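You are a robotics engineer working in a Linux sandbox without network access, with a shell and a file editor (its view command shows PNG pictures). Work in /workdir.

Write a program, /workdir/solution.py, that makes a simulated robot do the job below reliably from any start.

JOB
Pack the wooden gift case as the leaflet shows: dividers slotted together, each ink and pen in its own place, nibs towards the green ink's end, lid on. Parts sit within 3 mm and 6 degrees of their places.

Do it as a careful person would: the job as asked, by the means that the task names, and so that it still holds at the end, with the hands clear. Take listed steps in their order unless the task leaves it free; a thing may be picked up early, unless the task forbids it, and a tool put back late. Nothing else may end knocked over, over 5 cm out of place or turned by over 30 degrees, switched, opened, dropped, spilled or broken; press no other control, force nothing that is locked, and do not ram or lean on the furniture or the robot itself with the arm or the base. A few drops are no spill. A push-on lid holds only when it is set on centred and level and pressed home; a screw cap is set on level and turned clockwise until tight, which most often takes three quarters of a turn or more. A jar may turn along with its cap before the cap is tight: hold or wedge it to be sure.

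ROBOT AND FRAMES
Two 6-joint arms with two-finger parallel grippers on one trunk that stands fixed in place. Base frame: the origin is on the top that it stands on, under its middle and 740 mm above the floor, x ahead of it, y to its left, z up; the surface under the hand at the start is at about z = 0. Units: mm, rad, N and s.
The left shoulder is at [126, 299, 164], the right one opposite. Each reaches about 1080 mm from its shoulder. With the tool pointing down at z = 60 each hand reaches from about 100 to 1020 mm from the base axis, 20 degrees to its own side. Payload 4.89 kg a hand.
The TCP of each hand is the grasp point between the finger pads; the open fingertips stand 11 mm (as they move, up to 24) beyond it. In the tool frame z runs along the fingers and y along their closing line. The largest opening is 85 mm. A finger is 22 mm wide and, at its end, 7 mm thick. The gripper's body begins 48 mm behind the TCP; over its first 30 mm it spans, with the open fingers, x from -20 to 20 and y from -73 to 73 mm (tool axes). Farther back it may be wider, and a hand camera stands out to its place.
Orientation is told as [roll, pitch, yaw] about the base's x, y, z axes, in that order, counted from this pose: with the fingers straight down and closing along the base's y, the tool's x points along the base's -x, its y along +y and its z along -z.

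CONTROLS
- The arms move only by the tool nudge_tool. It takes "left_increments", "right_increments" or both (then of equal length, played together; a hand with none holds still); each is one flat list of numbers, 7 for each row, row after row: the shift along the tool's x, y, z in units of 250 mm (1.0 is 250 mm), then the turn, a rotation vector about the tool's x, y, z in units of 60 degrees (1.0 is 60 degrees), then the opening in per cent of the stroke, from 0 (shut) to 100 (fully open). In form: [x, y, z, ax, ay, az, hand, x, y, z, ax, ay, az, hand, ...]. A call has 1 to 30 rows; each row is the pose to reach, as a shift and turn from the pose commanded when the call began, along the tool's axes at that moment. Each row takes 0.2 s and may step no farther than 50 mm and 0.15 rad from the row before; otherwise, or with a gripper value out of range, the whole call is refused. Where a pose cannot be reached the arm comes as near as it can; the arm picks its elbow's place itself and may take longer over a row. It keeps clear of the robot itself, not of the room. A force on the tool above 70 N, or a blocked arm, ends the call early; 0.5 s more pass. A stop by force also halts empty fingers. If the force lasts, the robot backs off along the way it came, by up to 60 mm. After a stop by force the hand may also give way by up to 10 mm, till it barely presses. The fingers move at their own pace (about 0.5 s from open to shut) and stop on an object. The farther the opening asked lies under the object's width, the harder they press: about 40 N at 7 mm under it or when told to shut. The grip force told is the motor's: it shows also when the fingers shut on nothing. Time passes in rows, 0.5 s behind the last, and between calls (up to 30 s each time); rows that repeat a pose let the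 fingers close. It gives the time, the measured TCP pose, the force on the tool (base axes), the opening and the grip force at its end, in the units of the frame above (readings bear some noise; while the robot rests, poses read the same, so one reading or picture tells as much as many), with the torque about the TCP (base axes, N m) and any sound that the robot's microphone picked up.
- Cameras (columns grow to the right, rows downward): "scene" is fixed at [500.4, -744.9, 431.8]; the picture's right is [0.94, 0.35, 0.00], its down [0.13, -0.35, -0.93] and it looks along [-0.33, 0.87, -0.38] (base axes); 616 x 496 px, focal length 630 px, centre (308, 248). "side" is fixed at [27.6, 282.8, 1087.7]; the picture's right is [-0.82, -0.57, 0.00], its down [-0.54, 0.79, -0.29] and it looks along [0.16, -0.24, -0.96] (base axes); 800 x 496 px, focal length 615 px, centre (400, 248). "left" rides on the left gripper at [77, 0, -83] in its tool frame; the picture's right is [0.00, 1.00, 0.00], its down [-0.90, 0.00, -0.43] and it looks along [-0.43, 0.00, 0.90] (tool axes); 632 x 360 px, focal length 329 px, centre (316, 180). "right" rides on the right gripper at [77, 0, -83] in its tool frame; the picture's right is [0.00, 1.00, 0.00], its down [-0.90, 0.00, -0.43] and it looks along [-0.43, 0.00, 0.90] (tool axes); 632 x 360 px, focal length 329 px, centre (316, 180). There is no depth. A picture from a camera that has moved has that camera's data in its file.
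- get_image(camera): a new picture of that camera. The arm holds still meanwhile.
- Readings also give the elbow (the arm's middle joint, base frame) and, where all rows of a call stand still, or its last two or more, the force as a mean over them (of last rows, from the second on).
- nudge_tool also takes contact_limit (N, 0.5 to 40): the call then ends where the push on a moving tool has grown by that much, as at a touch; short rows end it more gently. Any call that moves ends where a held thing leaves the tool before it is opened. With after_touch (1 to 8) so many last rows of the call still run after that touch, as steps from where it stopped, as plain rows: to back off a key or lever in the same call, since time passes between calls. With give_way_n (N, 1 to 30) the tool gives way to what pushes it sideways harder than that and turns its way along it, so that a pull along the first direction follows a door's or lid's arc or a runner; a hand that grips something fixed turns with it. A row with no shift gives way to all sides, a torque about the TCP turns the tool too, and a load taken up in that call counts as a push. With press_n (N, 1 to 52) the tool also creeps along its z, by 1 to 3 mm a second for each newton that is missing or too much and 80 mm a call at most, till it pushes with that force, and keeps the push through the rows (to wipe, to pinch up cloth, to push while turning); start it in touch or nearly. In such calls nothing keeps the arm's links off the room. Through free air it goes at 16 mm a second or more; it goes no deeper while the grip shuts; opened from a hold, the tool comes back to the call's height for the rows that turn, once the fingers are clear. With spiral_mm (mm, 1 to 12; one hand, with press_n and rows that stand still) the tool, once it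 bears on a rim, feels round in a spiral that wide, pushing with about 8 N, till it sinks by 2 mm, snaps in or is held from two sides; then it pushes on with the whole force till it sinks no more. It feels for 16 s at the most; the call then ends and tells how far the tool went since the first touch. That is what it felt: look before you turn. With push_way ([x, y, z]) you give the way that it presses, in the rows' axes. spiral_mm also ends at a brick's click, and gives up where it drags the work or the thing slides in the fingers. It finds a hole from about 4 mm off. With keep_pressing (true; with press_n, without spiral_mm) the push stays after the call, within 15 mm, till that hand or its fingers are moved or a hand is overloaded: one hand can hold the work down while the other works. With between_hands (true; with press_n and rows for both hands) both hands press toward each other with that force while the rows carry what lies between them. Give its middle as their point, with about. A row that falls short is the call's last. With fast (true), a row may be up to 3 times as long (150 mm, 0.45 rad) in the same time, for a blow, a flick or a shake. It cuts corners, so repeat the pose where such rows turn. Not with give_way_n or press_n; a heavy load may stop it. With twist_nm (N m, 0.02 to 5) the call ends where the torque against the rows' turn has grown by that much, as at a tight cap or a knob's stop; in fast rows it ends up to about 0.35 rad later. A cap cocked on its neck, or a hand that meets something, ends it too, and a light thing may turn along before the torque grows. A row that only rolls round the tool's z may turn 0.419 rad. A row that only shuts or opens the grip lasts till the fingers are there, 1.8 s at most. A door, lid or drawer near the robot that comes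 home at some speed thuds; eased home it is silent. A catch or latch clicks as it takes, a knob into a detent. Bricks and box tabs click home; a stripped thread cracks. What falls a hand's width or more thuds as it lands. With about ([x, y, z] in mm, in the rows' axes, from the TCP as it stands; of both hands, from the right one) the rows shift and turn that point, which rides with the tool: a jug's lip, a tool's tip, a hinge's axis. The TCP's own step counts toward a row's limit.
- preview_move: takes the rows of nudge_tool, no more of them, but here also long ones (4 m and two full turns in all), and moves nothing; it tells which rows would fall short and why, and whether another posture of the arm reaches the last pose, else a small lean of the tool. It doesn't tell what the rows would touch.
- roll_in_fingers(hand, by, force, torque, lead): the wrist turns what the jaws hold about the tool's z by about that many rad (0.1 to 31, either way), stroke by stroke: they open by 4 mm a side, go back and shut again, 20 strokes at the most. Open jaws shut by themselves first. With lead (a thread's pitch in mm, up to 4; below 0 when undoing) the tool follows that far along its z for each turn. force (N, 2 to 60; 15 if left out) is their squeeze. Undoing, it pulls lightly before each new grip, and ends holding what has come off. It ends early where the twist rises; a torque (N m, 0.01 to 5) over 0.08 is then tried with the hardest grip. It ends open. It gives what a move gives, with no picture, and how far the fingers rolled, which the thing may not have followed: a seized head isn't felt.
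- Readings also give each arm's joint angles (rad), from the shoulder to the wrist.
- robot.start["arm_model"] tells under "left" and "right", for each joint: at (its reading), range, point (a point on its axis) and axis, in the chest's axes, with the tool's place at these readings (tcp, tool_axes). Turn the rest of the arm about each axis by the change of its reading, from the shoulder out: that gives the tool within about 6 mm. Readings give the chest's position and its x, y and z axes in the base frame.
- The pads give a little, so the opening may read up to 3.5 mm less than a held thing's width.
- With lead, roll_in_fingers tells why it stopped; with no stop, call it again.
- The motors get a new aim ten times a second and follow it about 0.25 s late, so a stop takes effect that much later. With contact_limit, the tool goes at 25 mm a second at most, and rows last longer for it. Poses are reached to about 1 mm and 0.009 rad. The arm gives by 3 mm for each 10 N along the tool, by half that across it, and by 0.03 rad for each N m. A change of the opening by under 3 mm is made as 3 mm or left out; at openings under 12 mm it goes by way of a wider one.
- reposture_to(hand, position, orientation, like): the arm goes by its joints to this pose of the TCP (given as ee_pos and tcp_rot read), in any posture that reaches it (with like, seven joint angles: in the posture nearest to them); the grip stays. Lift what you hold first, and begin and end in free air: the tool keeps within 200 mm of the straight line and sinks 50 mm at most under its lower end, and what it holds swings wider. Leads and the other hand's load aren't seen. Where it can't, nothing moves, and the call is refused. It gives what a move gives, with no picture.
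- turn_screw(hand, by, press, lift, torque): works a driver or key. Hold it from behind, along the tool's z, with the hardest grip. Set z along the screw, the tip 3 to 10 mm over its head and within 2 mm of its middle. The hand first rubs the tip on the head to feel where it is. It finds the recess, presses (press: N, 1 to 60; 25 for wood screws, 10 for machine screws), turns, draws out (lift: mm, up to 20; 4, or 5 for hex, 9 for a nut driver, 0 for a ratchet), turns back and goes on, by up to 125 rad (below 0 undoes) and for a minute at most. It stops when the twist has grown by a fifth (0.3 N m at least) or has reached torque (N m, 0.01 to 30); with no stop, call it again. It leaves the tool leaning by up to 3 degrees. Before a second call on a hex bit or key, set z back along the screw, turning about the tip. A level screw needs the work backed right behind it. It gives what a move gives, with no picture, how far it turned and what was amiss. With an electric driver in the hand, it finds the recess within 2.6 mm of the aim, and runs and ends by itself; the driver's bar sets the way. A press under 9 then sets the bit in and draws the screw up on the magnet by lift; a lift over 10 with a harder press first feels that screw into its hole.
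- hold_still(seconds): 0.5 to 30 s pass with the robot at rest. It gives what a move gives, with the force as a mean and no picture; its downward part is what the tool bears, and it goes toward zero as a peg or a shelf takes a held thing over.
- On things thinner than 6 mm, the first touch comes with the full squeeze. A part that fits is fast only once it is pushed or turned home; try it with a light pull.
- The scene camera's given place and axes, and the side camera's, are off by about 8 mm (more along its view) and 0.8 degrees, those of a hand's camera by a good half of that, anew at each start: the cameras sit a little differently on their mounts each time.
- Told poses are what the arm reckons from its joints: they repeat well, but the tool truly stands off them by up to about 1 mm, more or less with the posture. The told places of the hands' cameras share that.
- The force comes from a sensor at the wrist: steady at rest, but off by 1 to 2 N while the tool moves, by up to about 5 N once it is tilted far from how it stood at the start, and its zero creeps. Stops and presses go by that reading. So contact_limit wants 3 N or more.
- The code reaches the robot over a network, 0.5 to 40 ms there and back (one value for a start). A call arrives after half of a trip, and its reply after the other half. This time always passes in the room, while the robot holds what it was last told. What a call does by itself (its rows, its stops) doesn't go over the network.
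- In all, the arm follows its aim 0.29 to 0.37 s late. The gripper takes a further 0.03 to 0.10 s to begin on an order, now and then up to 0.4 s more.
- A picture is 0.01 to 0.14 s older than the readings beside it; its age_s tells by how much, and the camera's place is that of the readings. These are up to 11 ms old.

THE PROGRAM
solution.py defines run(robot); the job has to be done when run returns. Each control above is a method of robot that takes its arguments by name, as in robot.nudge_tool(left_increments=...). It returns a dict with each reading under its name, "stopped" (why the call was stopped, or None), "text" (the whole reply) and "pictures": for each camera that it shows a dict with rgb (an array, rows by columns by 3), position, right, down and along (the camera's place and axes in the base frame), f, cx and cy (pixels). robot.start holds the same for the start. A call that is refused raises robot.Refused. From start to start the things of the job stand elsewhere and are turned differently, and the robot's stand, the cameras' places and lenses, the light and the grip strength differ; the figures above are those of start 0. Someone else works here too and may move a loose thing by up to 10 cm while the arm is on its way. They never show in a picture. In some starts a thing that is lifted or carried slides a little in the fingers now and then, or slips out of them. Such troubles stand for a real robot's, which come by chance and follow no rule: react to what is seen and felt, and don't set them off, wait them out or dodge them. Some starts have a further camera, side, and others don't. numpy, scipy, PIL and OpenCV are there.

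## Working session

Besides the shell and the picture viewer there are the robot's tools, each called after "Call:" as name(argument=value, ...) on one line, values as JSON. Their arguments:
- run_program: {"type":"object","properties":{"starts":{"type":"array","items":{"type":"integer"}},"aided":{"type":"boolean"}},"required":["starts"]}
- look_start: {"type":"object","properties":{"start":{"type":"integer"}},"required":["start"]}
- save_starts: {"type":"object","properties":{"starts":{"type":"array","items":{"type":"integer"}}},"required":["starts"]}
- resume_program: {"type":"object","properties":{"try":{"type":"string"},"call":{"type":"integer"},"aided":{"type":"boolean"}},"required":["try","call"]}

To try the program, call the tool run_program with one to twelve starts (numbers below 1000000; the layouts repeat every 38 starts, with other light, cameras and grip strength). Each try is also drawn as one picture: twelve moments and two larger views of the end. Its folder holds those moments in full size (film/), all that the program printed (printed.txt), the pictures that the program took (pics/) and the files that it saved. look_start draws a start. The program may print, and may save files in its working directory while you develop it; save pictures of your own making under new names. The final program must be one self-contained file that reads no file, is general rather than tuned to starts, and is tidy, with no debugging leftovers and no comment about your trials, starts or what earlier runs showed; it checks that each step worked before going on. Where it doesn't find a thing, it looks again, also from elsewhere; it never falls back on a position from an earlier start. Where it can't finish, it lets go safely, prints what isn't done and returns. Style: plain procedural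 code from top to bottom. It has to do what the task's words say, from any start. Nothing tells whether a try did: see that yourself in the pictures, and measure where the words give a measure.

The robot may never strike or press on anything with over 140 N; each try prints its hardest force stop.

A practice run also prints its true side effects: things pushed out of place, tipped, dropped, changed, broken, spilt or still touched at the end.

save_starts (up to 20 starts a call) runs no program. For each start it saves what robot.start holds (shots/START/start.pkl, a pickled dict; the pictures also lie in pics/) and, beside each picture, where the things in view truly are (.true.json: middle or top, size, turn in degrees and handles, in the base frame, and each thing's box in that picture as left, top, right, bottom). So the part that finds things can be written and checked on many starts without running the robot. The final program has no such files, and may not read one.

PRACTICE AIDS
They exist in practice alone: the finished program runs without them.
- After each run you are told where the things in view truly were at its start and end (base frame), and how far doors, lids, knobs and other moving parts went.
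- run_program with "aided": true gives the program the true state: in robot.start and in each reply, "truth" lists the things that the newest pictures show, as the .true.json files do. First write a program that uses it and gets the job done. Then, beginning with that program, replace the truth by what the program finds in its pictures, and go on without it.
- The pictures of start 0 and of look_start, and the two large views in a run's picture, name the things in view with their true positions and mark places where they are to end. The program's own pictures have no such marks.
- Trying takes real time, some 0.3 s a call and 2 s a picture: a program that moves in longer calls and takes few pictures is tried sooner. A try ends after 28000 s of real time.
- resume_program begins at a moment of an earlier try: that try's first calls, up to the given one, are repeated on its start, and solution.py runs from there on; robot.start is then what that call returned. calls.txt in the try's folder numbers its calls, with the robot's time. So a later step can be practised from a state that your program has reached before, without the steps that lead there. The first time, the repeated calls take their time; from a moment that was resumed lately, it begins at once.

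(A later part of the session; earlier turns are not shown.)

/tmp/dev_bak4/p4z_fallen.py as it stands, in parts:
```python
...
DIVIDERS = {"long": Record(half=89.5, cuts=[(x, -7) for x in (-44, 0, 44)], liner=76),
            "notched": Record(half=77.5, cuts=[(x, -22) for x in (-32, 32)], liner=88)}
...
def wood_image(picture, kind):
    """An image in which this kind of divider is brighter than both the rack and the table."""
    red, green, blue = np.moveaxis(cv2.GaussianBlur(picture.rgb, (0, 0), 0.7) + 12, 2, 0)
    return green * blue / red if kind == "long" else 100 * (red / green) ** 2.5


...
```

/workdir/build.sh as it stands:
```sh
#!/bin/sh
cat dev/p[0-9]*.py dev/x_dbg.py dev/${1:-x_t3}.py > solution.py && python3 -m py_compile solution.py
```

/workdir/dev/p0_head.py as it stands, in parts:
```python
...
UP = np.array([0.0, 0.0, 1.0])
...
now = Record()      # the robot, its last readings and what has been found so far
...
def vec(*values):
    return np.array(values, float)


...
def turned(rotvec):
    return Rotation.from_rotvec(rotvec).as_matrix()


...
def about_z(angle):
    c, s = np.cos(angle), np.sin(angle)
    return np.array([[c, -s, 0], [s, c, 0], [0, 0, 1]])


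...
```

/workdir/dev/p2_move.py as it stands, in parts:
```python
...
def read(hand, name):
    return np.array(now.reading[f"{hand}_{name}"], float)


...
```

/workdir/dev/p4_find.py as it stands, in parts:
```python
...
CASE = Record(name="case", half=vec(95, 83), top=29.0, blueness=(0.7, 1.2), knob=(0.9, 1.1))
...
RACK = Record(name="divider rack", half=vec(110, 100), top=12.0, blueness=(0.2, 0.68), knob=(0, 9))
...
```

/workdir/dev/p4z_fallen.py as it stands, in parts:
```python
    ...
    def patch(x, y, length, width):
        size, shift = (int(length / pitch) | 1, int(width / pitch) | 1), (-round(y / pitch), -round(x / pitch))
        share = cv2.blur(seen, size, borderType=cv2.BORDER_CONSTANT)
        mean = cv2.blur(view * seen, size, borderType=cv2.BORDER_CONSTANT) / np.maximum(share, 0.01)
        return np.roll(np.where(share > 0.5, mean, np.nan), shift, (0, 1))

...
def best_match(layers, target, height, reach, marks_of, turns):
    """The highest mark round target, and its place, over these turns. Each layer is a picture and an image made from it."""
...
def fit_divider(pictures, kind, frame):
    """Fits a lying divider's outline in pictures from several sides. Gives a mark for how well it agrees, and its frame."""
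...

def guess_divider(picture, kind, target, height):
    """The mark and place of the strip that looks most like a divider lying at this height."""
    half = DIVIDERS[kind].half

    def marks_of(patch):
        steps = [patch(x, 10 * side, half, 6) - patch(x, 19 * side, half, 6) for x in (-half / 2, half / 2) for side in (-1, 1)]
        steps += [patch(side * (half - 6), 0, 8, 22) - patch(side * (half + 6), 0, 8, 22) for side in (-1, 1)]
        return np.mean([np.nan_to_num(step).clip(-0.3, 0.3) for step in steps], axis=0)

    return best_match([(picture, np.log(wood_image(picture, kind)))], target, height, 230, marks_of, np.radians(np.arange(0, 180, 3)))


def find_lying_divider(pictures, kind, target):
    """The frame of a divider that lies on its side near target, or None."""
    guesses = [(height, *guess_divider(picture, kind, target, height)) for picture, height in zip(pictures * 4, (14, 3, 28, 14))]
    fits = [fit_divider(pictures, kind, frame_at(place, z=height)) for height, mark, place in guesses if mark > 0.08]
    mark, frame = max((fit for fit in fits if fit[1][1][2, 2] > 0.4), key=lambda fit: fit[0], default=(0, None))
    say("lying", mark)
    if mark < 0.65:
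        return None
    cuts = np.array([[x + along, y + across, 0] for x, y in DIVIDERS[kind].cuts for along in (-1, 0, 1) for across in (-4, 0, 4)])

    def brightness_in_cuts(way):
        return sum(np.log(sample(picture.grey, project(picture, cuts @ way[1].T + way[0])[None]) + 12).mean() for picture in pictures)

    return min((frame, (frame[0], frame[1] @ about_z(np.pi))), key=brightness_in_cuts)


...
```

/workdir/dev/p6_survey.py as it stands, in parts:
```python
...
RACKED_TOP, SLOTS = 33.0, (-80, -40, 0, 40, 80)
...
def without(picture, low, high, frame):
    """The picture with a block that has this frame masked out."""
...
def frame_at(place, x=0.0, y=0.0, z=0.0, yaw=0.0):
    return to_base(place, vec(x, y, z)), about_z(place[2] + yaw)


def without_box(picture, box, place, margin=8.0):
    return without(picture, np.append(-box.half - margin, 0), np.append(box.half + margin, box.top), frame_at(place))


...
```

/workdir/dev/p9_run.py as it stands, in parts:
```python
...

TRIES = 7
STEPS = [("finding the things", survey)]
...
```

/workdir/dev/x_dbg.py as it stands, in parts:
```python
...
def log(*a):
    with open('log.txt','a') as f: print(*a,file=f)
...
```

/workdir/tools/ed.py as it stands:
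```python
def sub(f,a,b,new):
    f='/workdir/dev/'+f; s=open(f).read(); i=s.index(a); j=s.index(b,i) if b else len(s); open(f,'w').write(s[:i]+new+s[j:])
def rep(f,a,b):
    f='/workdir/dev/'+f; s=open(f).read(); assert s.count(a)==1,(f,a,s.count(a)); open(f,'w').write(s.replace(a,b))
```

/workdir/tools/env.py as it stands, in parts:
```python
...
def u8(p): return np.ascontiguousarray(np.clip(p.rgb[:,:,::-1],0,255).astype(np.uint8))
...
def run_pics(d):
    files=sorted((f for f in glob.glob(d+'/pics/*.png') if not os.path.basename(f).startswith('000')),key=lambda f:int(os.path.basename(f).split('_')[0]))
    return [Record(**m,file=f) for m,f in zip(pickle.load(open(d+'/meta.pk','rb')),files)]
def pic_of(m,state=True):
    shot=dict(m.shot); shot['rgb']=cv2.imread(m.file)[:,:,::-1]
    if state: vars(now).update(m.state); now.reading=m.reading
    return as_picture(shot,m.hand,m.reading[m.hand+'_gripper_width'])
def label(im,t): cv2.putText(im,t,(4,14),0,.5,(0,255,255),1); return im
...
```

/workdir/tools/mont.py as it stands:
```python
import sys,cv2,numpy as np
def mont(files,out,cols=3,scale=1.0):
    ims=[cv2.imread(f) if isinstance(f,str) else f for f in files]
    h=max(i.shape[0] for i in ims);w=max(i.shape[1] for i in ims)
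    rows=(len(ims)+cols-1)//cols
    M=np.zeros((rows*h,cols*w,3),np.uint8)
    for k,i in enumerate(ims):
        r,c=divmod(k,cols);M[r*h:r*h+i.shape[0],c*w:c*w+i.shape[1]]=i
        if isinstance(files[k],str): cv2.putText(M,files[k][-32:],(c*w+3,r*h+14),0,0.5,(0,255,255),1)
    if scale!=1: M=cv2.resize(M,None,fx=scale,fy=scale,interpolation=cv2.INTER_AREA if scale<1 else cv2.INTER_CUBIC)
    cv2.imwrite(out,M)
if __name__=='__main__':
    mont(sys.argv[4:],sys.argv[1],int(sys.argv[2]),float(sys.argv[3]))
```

```bash
cd /workdir && for s in 6 2 16; do echo "=== $s"; grep -vE "^\[.*\] (case|wall|touch|short|ends|end )" runs/028_start$s/log.txt | cut -c1-200 | tail -n 48; done
```

```text
=== 6
[135 172s] lies [-36.27 -65.83  14.46] 0.79 [ 0.01 -0.08  1.  ]
[135 172s] take left 1.6 0.33 2.28 0.0 0.0
[173 246s] DONE long divider 1
[180 256s] long left 0.5 0.15 0.0
[188 269s] TROUBLE long divider 2 DROPPED on purpose
[188 269s] STEP long divider 2
[199 282s] truth [([1.0, -55.0, 14.0], 3, 90)]
[199 282s] lying 0.83
[199 282s] lies [  0.87 -54.13  14.26] -176.79 [0.   0.04 1.  ]
[199 282s] take left 1.42 0.33 2.41 0.0 0.0
[236 352s] DONE long divider 2
[243 368s] notched left 0.5 2.09 -0.15
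[252 386s] TROUBLE notched divider 1 DROPPED on purpose
[252 386s] STEP notched divider 1
[263 399s] truth [([-0.0, 39.0, 19.0], 0, 0)]
[263 399s] lying 0.52
[263 399s] standing 0.2 [414.67 447.75   1.73] 41.0
[266 404s] TROUBLE notched divider 1 it does not stand in its slot of the rack
[266 404s] STEP notched divider 1
[276 415s] truth [([-0.0, 39.0, 19.0], 0, 0)]
[276 415s] lying 0.43
[276 415s] standing 0.13 [211.04 419.55   1.36] 33.0
[279 420s] TROUBLE notched divider 1 it does not stand in its slot of the rack
[279 420s] STEP notched divider 1
[289 431s] truth [([0.0, 39.0, 19.0], 0, 0)]
[289 431s] lying 0.83
[289 431s] lies [ 39.3  128.98  11.22] -35.12 [ 0.06 -0.02  1.  ]
[289 431s] TROUBLE notched divider 1 it lies where the fingers have no room
[289 431s] STEP notched divider 1
PREVIEW 298 left hand would fall short: row 15 (row 15: the arm would meet the robot's body; short by 7.0 mm and 0.122 rad; no clear posture reaches the last pose from here; it does with the tool turn
[301 454s] truth [([39.0, 129.0, 10.0], -36, 96)]
[301 454s] lying 0.73
[301 454s] lies [ 39.22 129.08  12.81] -35.49 [ 0.08 -0.08  0.99]
[301 454s] TROUBLE notched divider 1 it lies where the fingers have no room
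[301 454s] STEP notched divider 1
PREVIEW 302 left hand would fall short: row 9 (row 9: the arm would meet the robot's body; short by 40.0 mm and 0.122 rad; no clear posture reaches the last pose from here; it does with the tool turne
[312 470s] truth [([39.0, 129.0, 10.0], -36, 96)]
[312 470s] lying 0.63
[312 470s] standing 0.21 [301.23 405.39   1.59] 41.0
[315 476s] TROUBLE notched divider 1 it does not stand in its slot of the rack
[315 476s] STEP notched divider 1
PREVIEW 316 left hand would fall short: row 4, 5, 6, 7, 8 (row 4: the arm would meet the robot's body; short by 15.0 mm and 0.14 rad; no clear posture reaches the last pose from here; it does with the
[325 486s] truth [([39.0, 128.0, 10.0], -36, 96)]
[325 486s] lying 0.67
[325 486s] lies [ 38.98 128.9   11.23] -35.44 [ 0.07 -0.06  1.  ]
[325 486s] TROUBLE notched divider 1 it lies where the fingers have no room
[325 486s] TROUBLE FAILED notched divider 1
[327 492s] END
=== 2
PREVIEW 2 every row is in reach
[92 102s] [1.21 1.2  0.84 0.84 0.83]
[92 102s] DONE finding the things
[95 104s] long left 1.2 0.36 0.0
[103 117s] TROUBLE long divider 1 DROPPED on purpose
[103 117s] STEP long divider 1
[114 130s] truth [([-0.0, -38.0, 19.0], 0, 15), ([-1.0, -57.0, 14.0], 0, 90)]
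[114 130s] lying 0.46
[114 130s] standing 0.2 [346.86 354.94   1.55] 41.0
[117 135s] TROUBLE long divider 1 it does not stand in its slot of the rack
[117 135s] STEP long divider 1
[127 146s] truth [([-0.0, -38.0, 19.0], 0, 15), ([-1.0, -57.0, 14.0], 0, 90)]
[127 146s] lying 0.38
[127 146s] standing 0.14 [415.27 375.35   1.59] 33.0
[130 150s] TROUBLE long divider 1 it does not stand in its slot of the rack
[130 150s] STEP long divider 1
[139 160s] truth [([-0.0, -38.0, 19.0], 0, 15), ([-1.0, -57.0, 14.0], 0, 90)]
[139 160s] lying 0.4
[139 160s] standing 0.19 [348.01 363.44   1.61] 41.0
[142 165s] TROUBLE long divider 1 it does not stand in its slot of the rack
[142 165s] STEP long divider 1
[152 176s] truth [([0.0, -38.0, 19.0], 0, 15), ([-1.0, -57.0, 14.0], 0, 90)]
[152 176s] lying 0.25
[152 176s] standing 0.17 [366.27 353.58   1.62] 33.0
[155 181s] TROUBLE long divider 1 it does not stand in its slot of the rack
[155 181s] STEP long divider 1
[166 198s] truth [([-1.0, -38.0, 19.0], 0, 15), ([-1.0, -57.0, 14.0], 0, 90)]
[166 198s] lying 0.26
[166 198s] standing 0.17 [365.37 365.04   1.53] 33.0
[169 202s] TROUBLE long divider 1 it does not stand in its slot of the rack
[169 202s] STEP long divider 1
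[179 214s] truth [([-0.0, -38.0, 19.0], 0, 15), ([-1.0, -57.0, 14.0], 0, 90)]
[179 214s] lying 0.75
[179 214s] lies [ -0.85 -56.45  14.9 ] 0.07 [ 0.   -0.19  0.98]
[179 214s] push 40 False
[183 225s] behind -0.88 [0.3 0.8 0. ]
  SLID #187 long divider [-0.6 -1.  76.6] tilt 15 z 117 w 0.0
[187 232s] TROUBLE long divider 1 it had to be pushed clear of its neighbours
[187 232s] TROUBLE FAILED long divider 1
  SLID #188 long divider [-0.   0.3  7.8] tilt 15 z 124 w 0.0
  SLID #190 long divider [ 164.  -155.9  199.4] tilt 90 z 320 w 0.0
[190 236s] END
=== 16
PREVIEW 3 every row is in reach
[93 107s] [1.2  1.17 0.83 0.83 0.83]
[93 107s] DONE finding the things
[96 109s] long left 1.2 0.36 0.0
  SLID #102 long divider [ 4.8  0.8 73.8] tilt 3 z 116 w 0.0
  #102 l p[404.9 281.6 116. ] F[-0.5  0.1 -0.6] M[ 0.   -0.07 -0.01] w0.0 g31.2 stopped in row 9 (left hand): the held thing left the tool; the commanded pose is now the  
[102 118s] TROUBLE long divider 1 it slipped out of the fingers
[102 118s] STEP long divider 1
[114 136s] truth [([1.0, -40.0, 19.0], 0, 0), ([-4.0, -80.0, 23.0], 0, 3)]
[114 136s] lying 0.37
[114 136s] standing 0.38 [405.02 293.24   1.57] 33.0
[114 136s] long left 1.2 0.36 0.0
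[122 152s] TROUBLE long divider 1 DROPPED on purpose
[122 152s] STEP long divider 1
[134 170s] truth [([1.0, -40.0, 19.0], 0, 0), ([-5.0, -103.0, 12.0], 0, 135)]
[134 170s] lying 0.48
[134 170s] standing 0.22 [418.79 284.49   1.59] 33.0
[137 174s] TROUBLE long divider 1 it does not stand in its slot of the rack
[137 174s] STEP long divider 1
[147 186s] truth [([1.0, -44.0, 19.0], 0, 0), ([-5.0, -107.0, 12.0], 0, 135)]
[147 186s] lying 0.65
[147 186s] standing 0.25 [417.77 291.69   1.57] 41.0
[150 190s] TROUBLE long divider 1 it does not stand in its slot of the rack
[150 190s] STEP long divider 1
[160 202s] truth [([1.0, -40.0, 19.0], 0, 0), ([-5.0, -103.0, 12.0], 0, 135)]
[160 202s] lying 0.87
[160 202s] lies [  -6.12 -102.14   13.14] -179.55 [-0.02 -0.71  0.7 ]
[160 202s] TROUBLE long divider 1 it lies where the fingers have no room
[160 202s] STEP long divider 1
[170 216s] truth [([-5.0, -103.0, 12.0], 0, 135)]
[170 216s] lying 0.66
[170 216s] lies [ -5.66 -98.4   16.14] -179.66 [ 0.02 -0.28  0.96]
[170 216s] take right 6.26 0.33 0.36 0.0 0.0
[179 238s] TROUBLE long divider 1 the fingers did not get hold of it
[179 238s] STEP long divider 1
[192 254s] truth [([1.0, -40.0, 19.0], 0, 0), ([-5.0, -108.0, 14.0], 0, 157)]
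[192 254s] lying 0.5
[192 254s] standing 0.21 [436.93 297.46   1.52] 33.0
[196 267s] TROUBLE long divider 1 it does not stand in its slot of the rack
[196 267s] TROUBLE FAILED long divider 1
[199 274s] END
```

```bash
cd /workdir && cat > /tmp/v1.py <<'E'
exec(open('/workdir/tools/env.py').read())
ims=[]
for d,ns in (('028_start2',(104,114)),('028_start2',(140,152)),('028_start16',(122,134)),('028_start6',(252,263)),('028_start6',(301,312))):
    M=[m for m in run_pics('/workdir/runs/'+d) if ns[0]<m.n<=ns[1]]
    print(d,[m.n for m in M])
    for m in M[-3:]:
        p=pic_of(m); ims.append(label(u8(p),f'{d} {m.n}'))
rows=[np.hstack(ims[i:i+3]) for i in range(0,len(ims),3)]
cv2.imwrite('/workdir/view/v1.png',np.vstack(rows))
E
python3 /tmp/v1.py
```

```text
028_start2 [107, 110, 114]
028_start2 [142, 145, 148, 152]
028_start16 [126, 130, 134]
028_start6 [256, 259, 263]
028_start6 [305, 309, 312]
```

View /workdir/view/v1.png

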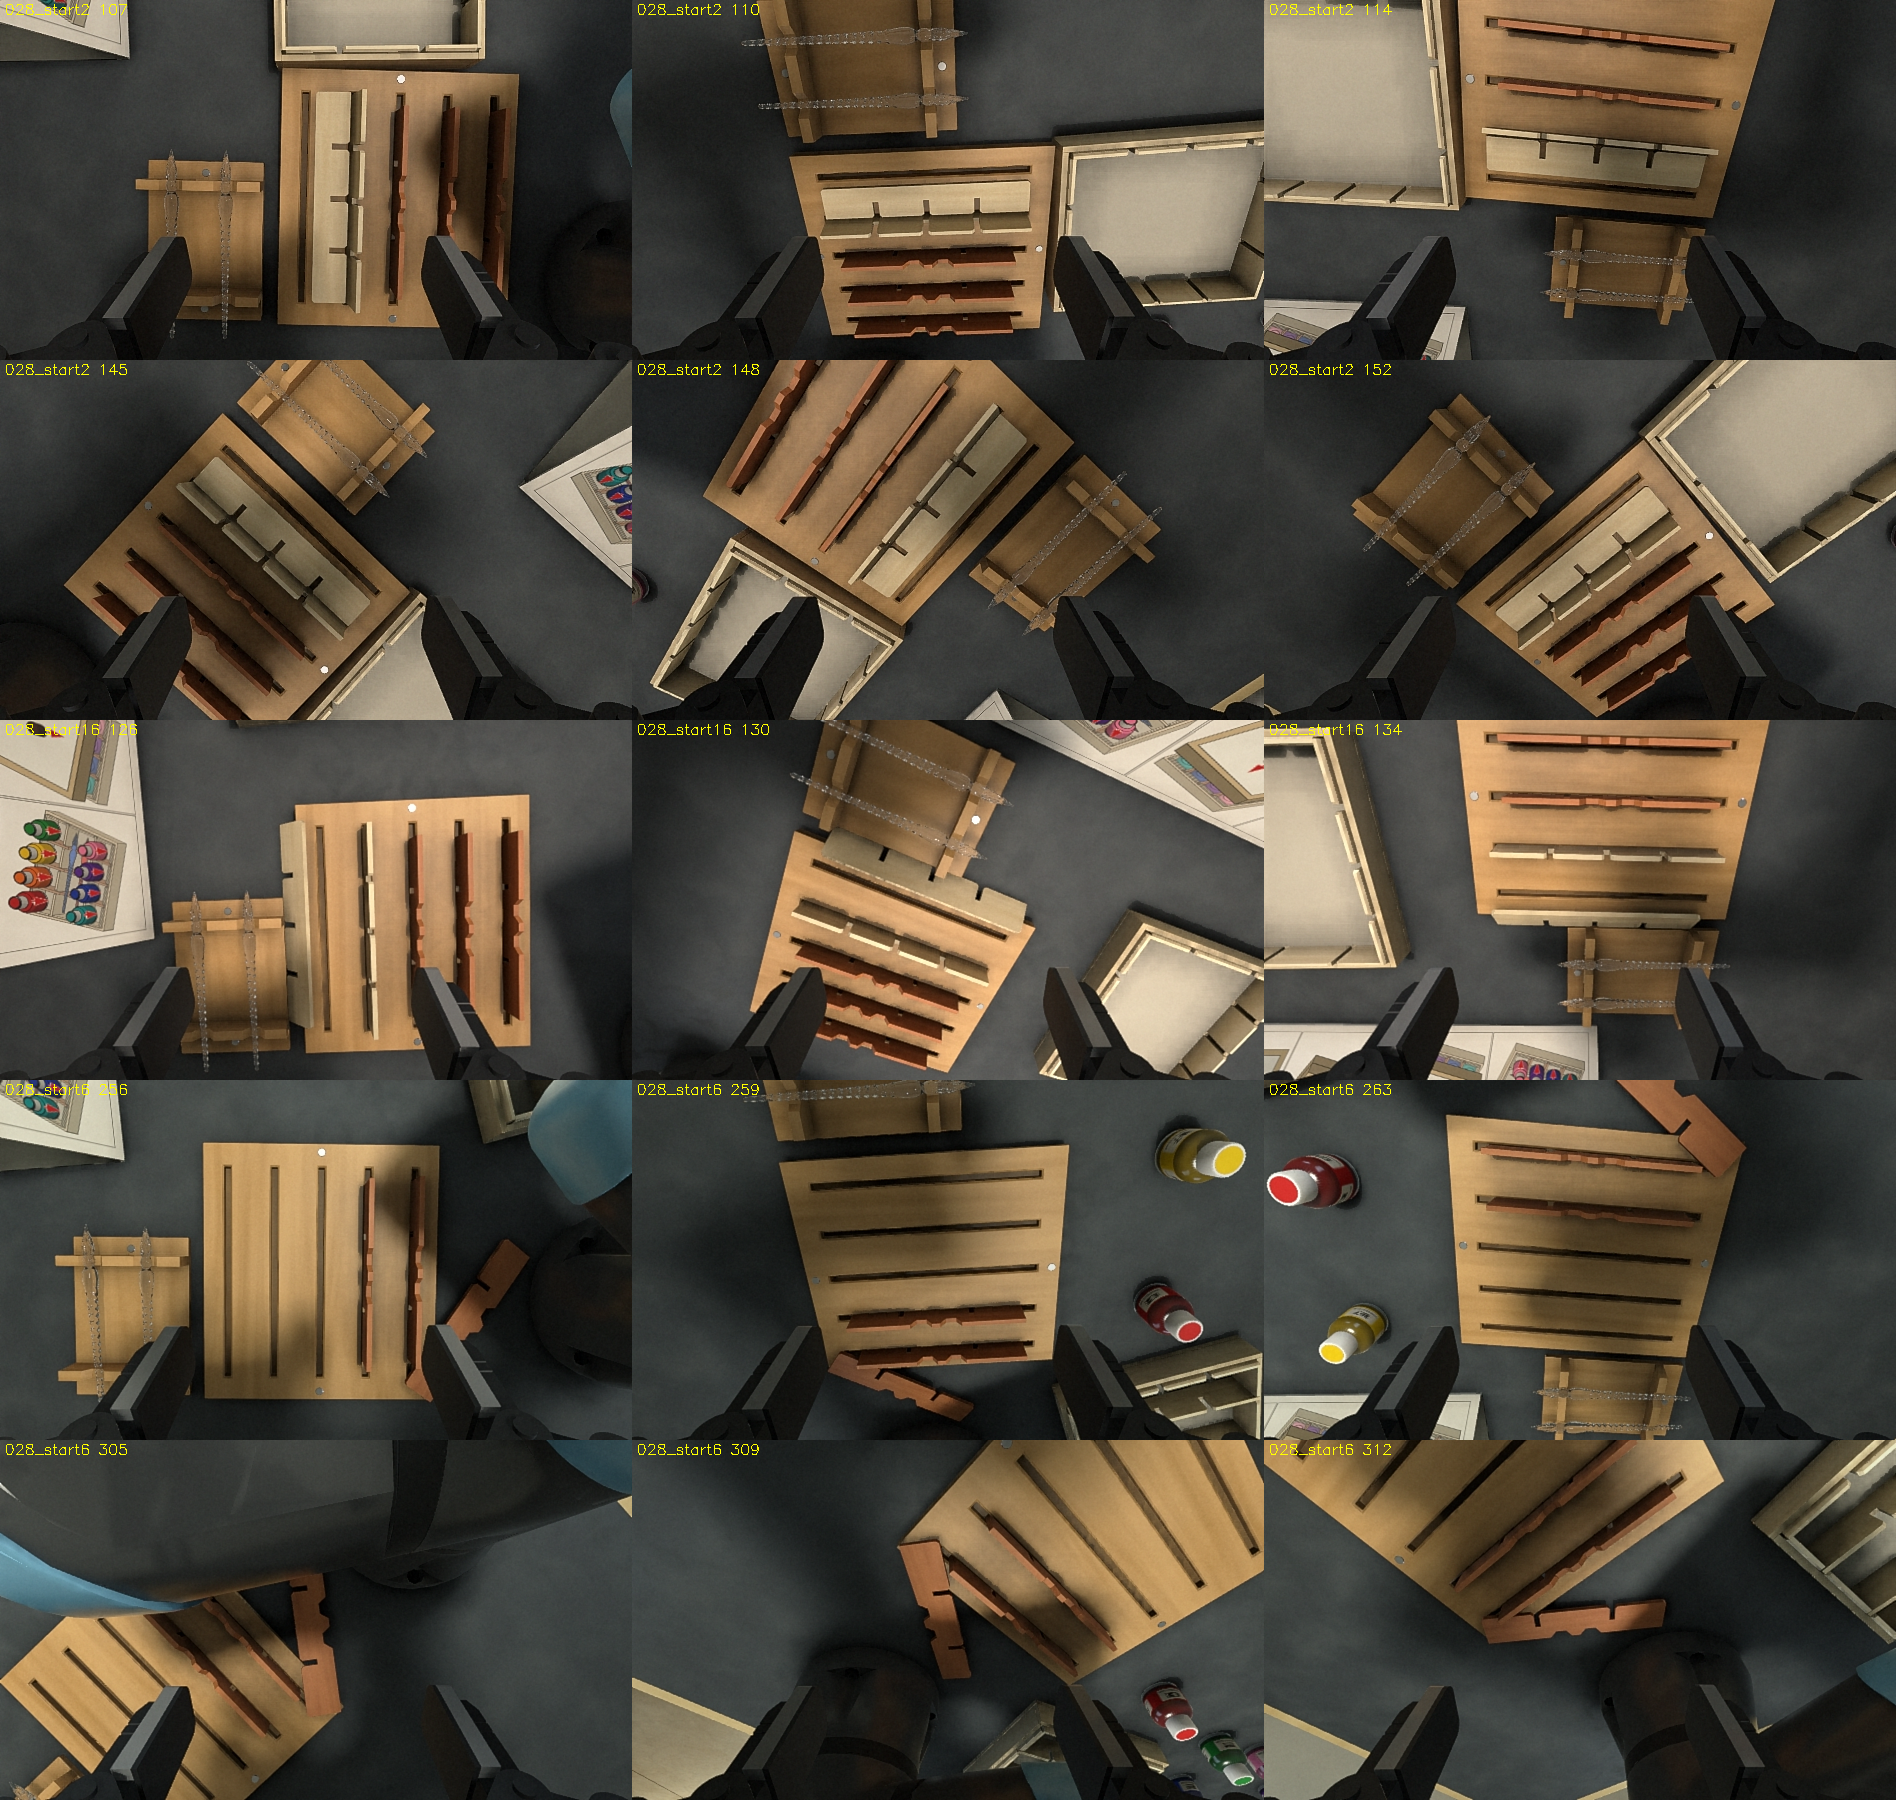

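```bash
cd /workdir && cat > /tmp/tl.py <<'E'
exec(open('/workdir/tools/env.py').read())
import re as _re, sys
from multiprocessing import Pool
def cases():
    out=[]
    for d in sorted(glob.glob('/workdir/runs/02[5-9]_start*'))+sorted(glob.glob('/workdir/runs/03*_start*')):
        if not os.path.exists(d+'/log.txt') or not os.path.exists(d+'/meta.pk'): continue
        L=open(d+'/log.txt').read().split('\n'); kind=None; last=0
        for l in L:
            m=_re.match(r'\[(\d+) \d+s\] STEP (long|notched)',l)
            if m: kind=m.group(2); last=int(m.group(1))
            m=_re.match(r'\[(\d+) \d+s\] truth (.*)',l)
            if m: out.append((d,kind,last,int(m.group(1))))
    return out
def prep(c):
    d,kind,a,b=c
    M=[m for m in run_pics(d) if a<m.n<=b][-3:]
    P=[pic_of(m) for m in M]
    for other in getattr(now,'racked',[]):
        P=[without(p,vec(-92,-3,RACK.top),vec(92,3,RACKED_TOP+1),frame_at(now.rack,0,other)) for p in P]
    target=(now.lost_at if now.lost_at is not None else frame_at(now.rack)[0])*[1,1,0]+RACK.top*UP
    T=[k for k in M[-1].truth if kind in k['name'] and 'divider' in k['name'] and 30<k['tilt']<150+15]
    return P,kind,target,T
def one(c):
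    P,kind,target,T=prep(c)
    guesses=[(h,*guess_divider(p,kind,target,h)) for p,h in zip(P*4,(14,3,28,14))]
    fits=[fit_divider(P,kind,frame_at(pl,z=h)) for h,m,pl in guesses if m>0.08]
    s=f"{os.path.basename(c[0])} {c[3]} {kind} "
    if T:
        k=T[0]; f=(np.array(k['centre'],float),about_z(np.radians(k['yaw'])))
        m,fr=fit_divider(P,kind,f)
        s+=f"LY tilt {k['tilt']} fromtruth {m:.2f} d{np.linalg.norm(fr[0]-f[0]):.1f} | guesses "+' '.join(f"{m:.2f}/{np.linalg.norm(pl[:2]-f[0][:2]):.0f}" for h,m,pl in guesses)+' | fits '+' '.join(f"{m:.2f}/{np.linalg.norm(fr[0]-f[0]):.0f}" for m,fr in fits)
    else: s+='none | '+' '.join(f"{m:.2f}" for m,fr in fits)
    return s
if __name__=='__main__':
    C=cases()
    with Pool(8) as p:
        for s in p.map(one,C): print(s)
E
nproc; time OMP_NUM_THREADS=1 python3 /tmp/tl.py
```

```text
2
026_start11 113 long LY tilt 90 fromtruth 0.87 d0.6 | guesses 0.30/5 0.25/197 0.21/10 0.30/5 | fits 0.86/1 0.17/200 0.51/8 0.86/1
026_start11 123 long LY tilt 90 fromtruth 0.91 d0.9 | guesses 0.27/6 0.30/9 0.23/5 0.27/6 | fits 0.91/1 0.91/1 0.67/12 0.91/1
026_start11 134 long LY tilt 90 fromtruth 0.91 d0.6 | guesses 0.29/5 0.27/3 0.23/16 0.29/5 | fits 0.91/1 0.91/1 0.32/25 0.91/1
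026_start11 144 long LY tilt 90 fromtruth 0.92 d0.7 | guesses 0.30/4 0.30/6 0.26/2 0.30/4 | fits 0.92/1 0.92/1 0.92/1 0.92/1
026_start11 154 long LY tilt 90 fromtruth 0.91 d0.6 | guesses 0.30/5 0.21/116 0.24/9 0.30/5 | fits 0.91/1 0.42/120 0.35/11 0.91/1
026_start11 164 long LY tilt 90 fromtruth 0.92 d0.5 | guesses 0.26/6 0.30/10 0.23/31 0.26/6 | fits 0.92/1 0.92/1 0.22/34 0.92/1
026_start15 115 long LY tilt 106 fromtruth 0.88 d1.7 | guesses 0.30/3 0.30/4 0.30/6 0.30/3 | fits 0.88/2 0.88/2 0.88/2 0.88/2
026_start15 178 long LY tilt 90 fromtruth 0.82 d1.7 | guesses 0.30/2 0.29/4 0.25/215 0.30/2 | fits 0.81/2 0.81/2 0.22/211 0.81/2
026_start15 198 long LY tilt 90 fromtruth 0.83 d1.5 | guesses 0.30/3 0.26/9 0.25/5 0.30/3 | fits 0.83/1 0.83/1 0.83/1 0.83/1
026_start15 250 notched none | 0.29 0.41 0.39 0.29
026_start15 270 notched LY tilt 90 fromtruth 0.79 d1.7 | guesses 0.30/1 0.29/7 0.28/4 0.30/1 | fits 0.80/2 0.79/2 0.79/2 0.80/2
026_start15 306 notched LY tilt 90 fromtruth 0.78 d1.3 | guesses 0.30/3 0.30/6 0.29/6 0.30/3 | fits 0.78/1 0.77/1 0.78/1 0.78/1
026_start15 366 notched LY tilt 90 fromtruth 0.77 d1.5 | guesses 0.30/3 0.29/6 0.30/7 0.30/3 | fits 0.77/1 0.77/2 0.77/2 0.77/1
026_start15 384 notched LY tilt 90 fromtruth 0.79 d1.4 | guesses 0.30/4 0.30/7 0.25/7 0.30/4 | fits 0.79/1 0.79/1 0.78/1 0.79/1
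026_start15 449 notched LY tilt 90 fromtruth 0.82 d1.5 | guesses 0.30/2 0.30/4 0.30/7 0.30/2 | fits 0.81/1 0.81/1 0.82/1 0.81/1
028_start11 113 long LY tilt 90 fromtruth 0.83 d1.4 | guesses 0.30/7 0.30/10 0.30/12 0.30/7 | fits 0.83/1 0.84/1 0.43/17 0.83/1
028_start11 177 long LY tilt 90 fromtruth 0.83 d1.1 | guesses 0.30/6 0.30/172 0.30/11 0.30/6 | fits 0.83/1 0.70/169 0.41/18 0.83/1
028_start11 237 notched none | 0.52 0.38 0.34 0.52
028_start11 250 notched none | 0.46 0.32 0.35 0.46
028_start11 299 notched LY tilt 90 fromtruth 0.74 d0.4 | guesses 0.21/246 0.20/6 0.20/7 0.21/246 | fits 0.31/245 0.57/2 0.43/9 0.31/245
028_start11 312 notched LY tilt 90 fromtruth 0.74 d0.7 | guesses 0.20/2 0.25/246 0.20/5 0.20/2 | fits 0.74/1 0.48/254 0.61/12 0.74/1
028_start11 332 notched LY tilt 90 fromtruth 0.82 d1.5 | guesses 0.30/5 0.23/118 0.24/6 0.30/5 | fits 0.82/2 0.18/111 0.63/6 0.82/2
028_start11 401 notched none | 0.44 0.30 0.29 0.44
028_start16 114 long none | 0.34 0.37 0.23 0.34
028_start16 134 long LY tilt 135 fromtruth 0.88 d1.1 | guesses 0.29/214 0.27/8 0.22/234 0.29/214 | fits 0.34/208 0.48/6 0.21/242 0.34/208
028_start16 147 long LY tilt 135 fromtruth 0.90 d0.7 | guesses 0.26/6 0.27/8 0.25/46 0.26/6 | fits 0.65/7 0.64/7 0.41/50 0.65/7
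028_start16 160 long LY tilt 135 fromtruth 0.87 d1.6 | guesses 0.27/4 0.27/1 0.23/1 0.27/4 | fits 0.45/6 0.45/6 0.87/2 0.45/6
028_start16 170 long LY tilt 135 fromtruth 0.89 d0.7 | guesses 0.29/5 0.28/10 0.25/8 0.29/5 | fits 0.63/6 0.66/6 0.55/11 0.63/6
028_start16 192 long LY tilt 157 fromtruth 0.45 d12.4 | guesses 0.29/7 0.28/219 0.26/3 0.29/7 | fits 0.26/12 0.50/212 0.26/12 0.26/12
028_start2 114 long LY tilt 90 fromtruth 0.78 d0.7 | guesses 0.22/105 0.23/71 0.20/51 0.22/105 | fits 0.46/102 0.32/70 0.16/54 0.46/102
028_start2 127 long LY tilt 90 fromtruth 0.81 d0.6 | guesses 0.23/6 0.23/119 0.22/17 0.23/6 | fits 0.37/3 0.38/117 0.25/24 0.37/3
028_start2 139 long LY tilt 90 fromtruth 0.79 d0.6 | guesses 0.21/6 0.20/183 0.23/92 0.21/6 | fits 0.40/3 0.25/186 0.18/89 0.40/3
028_start2 152 long LY tilt 90 fromtruth 0.75 d1.0 | guesses 0.25/27 0.25/79 0.23/77 0.25/27 | fits 0.25/30 0.23/85 0.21/76 0.25/30
028_start2 166 long LY tilt 90 fromtruth 0.80 d0.8 | guesses 0.23/30 0.23/73 0.24/23 0.23/30 | fits 0.26/29 0.26/70 0.23/37 0.26/29
028_start2 179 long LY tilt 90 fromtruth 0.75 d1.0 | guesses 0.24/3 0.24/71 0.25/73 0.24/3 | fits 0.75/1 0.30/71 0.27/80 0.75/1
028_start33 115 long LY tilt 90 fromtruth 0.83 d1.3 | guesses 0.30/3 0.30/7 0.30/4 0.30/3 | fits 0.83/1 0.83/1 0.83/1 0.83/1
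028_start33 134 long LY tilt 90 fromtruth 0.77 d0.8 | guesses 0.30/6 0.30/7 0.30/3 0.30/6 | fits 0.77/1 0.77/1 0.77/1 0.77/1
028_start33 196 long LY tilt 90 fromtruth 0.92 d1.5 | guesses 0.30/6 0.30/2 0.25/4 0.30/6 | fits 0.92/2 0.92/2 0.92/2 0.92/2
028_start33 259 notched LY tilt 90 fromtruth 0.76 d0.8 | guesses 0.30/1 0.30/8 0.30/3 0.30/1 | fits 0.76/1 0.76/1 0.76/1 0.76/1
028_start33 322 notched LY tilt 90 fromtruth 0.79 d0.7 | guesses 0.30/6 0.30/7 0.30/4 0.30/6 | fits 0.79/1 0.79/1 0.79/1 0.79/1
028_start33 387 notched LY tilt 90 fromtruth 0.76 d2.0 | guesses 0.30/5 0.30/3 0.30/9 0.30/5 | fits 0.76/2 0.76/2 0.76/2 0.76/2
028_start33 403 notched LY tilt 90 fromtruth 0.72 d2.0 | guesses 0.30/6 0.30/5 0.30/8 0.30/6 | fits 0.73/2 0.73/2 0.73/2 0.73/2
028_start4 116 long LY tilt 90 fromtruth 0.86 d1.1 | guesses 0.25/186 0.23/229 0.23/54 0.25/186 | fits 0.24/183 0.38/238 0.38/50 0.24/183
028_start4 129 long LY tilt 90 fromtruth 0.83 d1.4 | guesses 0.29/5 0.27/222 0.25/47 0.29/5 | fits 0.83/1 0.28/223 0.55/50 0.83/1
028_start4 150 long LY tilt 90 fromtruth 0.84 d1.2 | guesses 0.26/6 0.22/105 0.24/12 0.26/6 | fits 0.84/1 0.36/93 0.86/1 0.84/1
028_start4 203 long none | 0.28 0.30 0.50 0.28
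028_start4 223 long LY tilt 90 fromtruth 0.82 d1.4 | guesses 0.30/5 0.30/7 0.29/4 0.30/5 | fits 0.82/1 0.82/1 0.82/1 0.82/1
028_start4 283 notched LY tilt 90 fromtruth 0.80 d0.7 | guesses 0.30/5 0.30/4 0.30/6 0.30/5 | fits 0.80/1 0.80/1 0.80/1 0.80/1
028_start4 343 notched none | 0.36 0.32 0.27 0.36
028_start4 373 notched none | 0.41 0.32 0.38 0.41
028_start4 420 notched LY tilt 90 fromtruth 0.73 d0.7 | guesses 0.30/4 0.30/5 0.30/4 0.30/4 | fits 0.73/1 0.73/1 0.73/1 0.73/1
028_start6 116 long LY tilt 90 fromtruth 0.85 d0.9 | guesses 0.30/2 0.30/4 0.25/3 0.30/2 | fits 0.85/1 0.85/1 0.84/1 0.85/1
028_start6 135 long LY tilt 90 fromtruth 0.90 d0.7 | guesses 0.30/5 0.30/7 0.28/1 0.30/5 | fits 0.85/0 0.90/1 0.85/0 0.85/0
028_start6 199 long LY tilt 90 fromtruth 0.83 d0.6 | guesses 0.30/5 0.30/5 0.30/3 0.30/5 | fits 0.83/1 0.83/1 0.83/1 0.83/1
028_start6 263 notched LY tilt 96 fromtruth 0.81 d1.8 | guesses 0.25/54 0.27/260 0.23/267 0.25/54 | fits 0.41/47 0.52/256 0.22/267 0.41/47
028_start6 276 notched LY tilt 96 fromtruth 0.72 d2.0 | guesses 0.24/279 0.21/105 0.30/11 0.24/279 | fits 0.32/272 0.35/106 0.43/4 0.32/272
028_start6 289 notched LY tilt 96 fromtruth 0.83 d1.2 | guesses 0.30/3 0.23/288 0.24/20 0.30/3 | fits 0.83/1 0.24/286 0.32/28 0.83/1
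028_start6 301 notched LY tilt 96 fromtruth 0.73 d2.8 | guesses 0.30/2 0.30/7 0.30/14 0.30/2 | fits 0.73/3 0.73/3 0.72/3 0.73/3
028_start6 312 notched LY tilt 96 fromtruth 0.63 d1.5 | guesses 0.27/24 0.30/6 0.30/14 0.27/24 | fits 0.27/29 0.63/1 0.36/12 0.27/29
028_start6 325 notched LY tilt 96 fromtruth 0.65 d1.2 | guesses 0.25/5 0.30/5 0.30/14 0.25/5 | fits 0.65/1 0.65/1 0.67/1 0.65/1
real	1m23.744s
user	2m23.698s
sys	0m21.651s
```

```bash
cd /workdir && cp -r dev /tmp/dev_bak6 && python3 - <<'E'
exec(open('/workdir/tools/ed.py').read())
sub('p4z_fallen.py','def guess_divider','    cuts = np.array','''def guess_divider(pictures, kind, target, height):
    """The frame of the strip that looks most like a divider lying at this height."""
    half = DIVIDERS[kind].half

    def marks_of(*views):
        def step(first, second):
            return np.mean([np.nan_to_num(patch(*first) - patch(*second)).clip(-0.3, 0.3) for patch in views], axis=0)

        steps = [step((x, 10 * side, half, 6), (x, 19 * side, half, 6)) for x in (-half / 2, half / 2) for side in (-1, 1)]
        steps += [step((side * (half - 6), 0, 8, 22), (side * (half + 6), 0, 8, 22)) for side in (-1, 1)]
        return np.mean(steps, axis=0)

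    layers = [(picture, np.log(wood_image(picture, kind))) for picture in pictures]
    return frame_at(best_match(layers, target, height, 230, marks_of, np.radians(np.arange(0, 180, 3)))[1], z=height)


def find_lying_divider(pictures, kind, target):
    """The frame of a divider that lies on its side near target, or None."""
    def best_of(guesses):
        fits = [fit_divider(pictures, kind, guess) for guess in guesses]
        return max(fits, key=lambda fit: fit[0] * (fit[1][1][2, 2] > 0.4))

    outside = [without_box(picture, CASE, now.case, 2) for picture in pictures]
    views = [(outside, height) for height in (3, 14, 28)] + [([picture], 14) for picture in outside] + [(pictures, 37)]
    guesses = [guess_divider(some, kind, target, height) for some, height in views]
    mark, frame = best_of((position + across * axes[:, 1], axes @ turned([roll, 0, 0])) for position, axes in guesses
                          for across, roll in ((0, 0), (-5, 0), (5, 0), (0, -0.7), (0, 0.7)))
    say("lying", mark)
    if mark < 0.65 or frame[1][2, 2] < 0.4:
        return None
''')
E
cat > /tmp/tl2.py <<'E'
exec(open('/tmp/tl.py').read().split('def one')[0])
import time
def one(c):
    global say
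    P,kind,target,T=prep(c); got=[]
    say=lambda *a: got.append(a[1])
    t=time.time(); fr=find_lying_divider(P,kind,target)
    s=f"{os.path.basename(c[0])[4:]} {c[3]} {kind[0]} m{got[0]:.2f} t{time.time()-t:.0f} "
    if T:
        k=T[0]; s+=f"tilt {k['tilt']} "+('MISS' if fr is None else f"d{np.linalg.norm(fr[0]-k['centre']):.1f} n{np.degrees(np.arccos(fr[1][2,2])):.0f}")
    else: s+='none '+('' if fr is None else 'FALSE')
    return s
if __name__=='__main__':
    C=cases()
    with Pool(2) as p:
        print('\n'.join(p.map(one,C)))
E
time OMP_NUM_THREADS=1 python3 /tmp/tl2.py | paste - - | column -t -s$'\t'
```

```text
bash: column: command not found

real	4m56.112s
user	8m38.648s
sys	0m27.465s
```

```bash
cd /workdir && OMP_NUM_THREADS=1 python3 /tmp/tl2.py > /tmp/tl2.out; paste - - < /tmp/tl2.out
```

```text
start11 113 l m0.89 t11 tilt 90 d0.5 n8	start11 123 l m0.92 t11 tilt 90 d0.9 n3
start11 134 l m0.91 t11 tilt 90 d0.6 n6	start11 144 l m0.92 t11 tilt 90 d0.7 n3
start11 154 l m0.92 t11 tilt 90 d0.5 n6	start11 164 l m0.92 t10 tilt 90 d0.5 n3
start15 115 l m0.89 t10 tilt 106 d1.7 n17	start15 178 l m0.82 t11 tilt 90 d1.8 n11
start15 198 l m0.84 t11 tilt 90 d1.3 n3	start15 250 n m0.48 t11 none 
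start15 270 n m0.80 t10 tilt 90 d1.7 n1	start15 306 n m0.79 t11 tilt 90 d1.3 n4
start15 366 n m0.77 t11 tilt 90 d1.5 n3	start15 384 n m0.80 t11 tilt 90 d1.4 n1
start15 449 n m0.82 t11 tilt 90 d1.4 n4	start11 113 l m0.85 t11 tilt 90 d1.2 n5
start11 177 l m0.83 t11 tilt 90 d1.1 n8	start11 237 n m0.52 t10 none 
start11 250 n m0.60 t10 none 	start11 299 n m0.75 t11 tilt 90 d0.4 n2
start11 312 n m0.75 t10 tilt 90 d0.7 n3	start11 332 n m0.84 t10 tilt 90 d1.3 n2
start11 401 n m0.49 t10 none 	start16 114 l m0.44 t11 none 
start16 134 l m0.88 t11 tilt 135 d1.1 n45	start16 147 l m0.90 t11 tilt 135 d0.7 n46
start16 160 l m0.87 t10 tilt 135 d1.6 n46	start16 170 l m0.90 t10 tilt 135 d0.7 n47
start16 192 l m0.38 t11 tilt 157 MISS	start2 114 l m0.78 t11 tilt 90 d1.0 n5
start2 127 l m0.81 t11 tilt 90 d0.6 n2	start2 139 l m0.79 t10 tilt 90 d0.7 n5
start2 152 l m0.75 t11 tilt 90 d1.0 n13	start2 166 l m0.80 t11 tilt 90 d0.8 n9
start2 179 l m0.76 t11 tilt 90 d1.2 n8	start33 115 l m0.83 t10 tilt 90 d1.2 n4
start33 134 l m0.83 t10 tilt 90 d2.0 n6	start33 196 l m0.92 t11 tilt 90 d1.5 n8
start33 259 n m0.82 t10 tilt 90 d1.4 n8	start33 322 n m0.79 t10 tilt 90 d0.7 n2
start33 387 n m0.76 t10 tilt 90 d2.0 n12	start33 403 n m0.76 t11 tilt 90 d2.1 n6
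start4 116 l m0.92 t11 tilt 90 d1.1 n9	start4 129 l m0.91 t11 tilt 90 d1.3 n5
start4 150 l m0.89 t11 tilt 90 d1.3 n7	start4 203 l m0.55 t10 none 
start4 223 l m0.83 t10 tilt 90 d1.5 n4	start4 283 n m0.80 t10 tilt 90 d0.7 n1
start4 343 n m0.42 t10 none 	start4 373 n m0.44 t11 none 
start4 420 n m0.74 t10 tilt 90 d0.7 n2	start6 116 l m0.86 t11 tilt 90 d0.7 n4
start6 135 l m0.90 t11 tilt 90 d0.7 n5	start6 199 l m0.84 t10 tilt 90 d0.7 n4
start6 263 n m0.84 t10 tilt 96 d1.9 n4	start6 276 n m0.75 t10 tilt 96 d1.9 n5
start6 289 n m0.83 t10 tilt 96 d1.3 n3	start6 301 n m0.74 t10 tilt 96 d2.8 n6
start6 312 n m0.65 t10 tilt 96 d1.4 n5	start6 325 n m0.67 t11 tilt 96 d1.1 n4
```

```bash
cd /workdir && sed -i 's/^TRIES = 7/TRIES = 8/' dev/p9_run.py && ./build.sh
```

```text
(no output)
```

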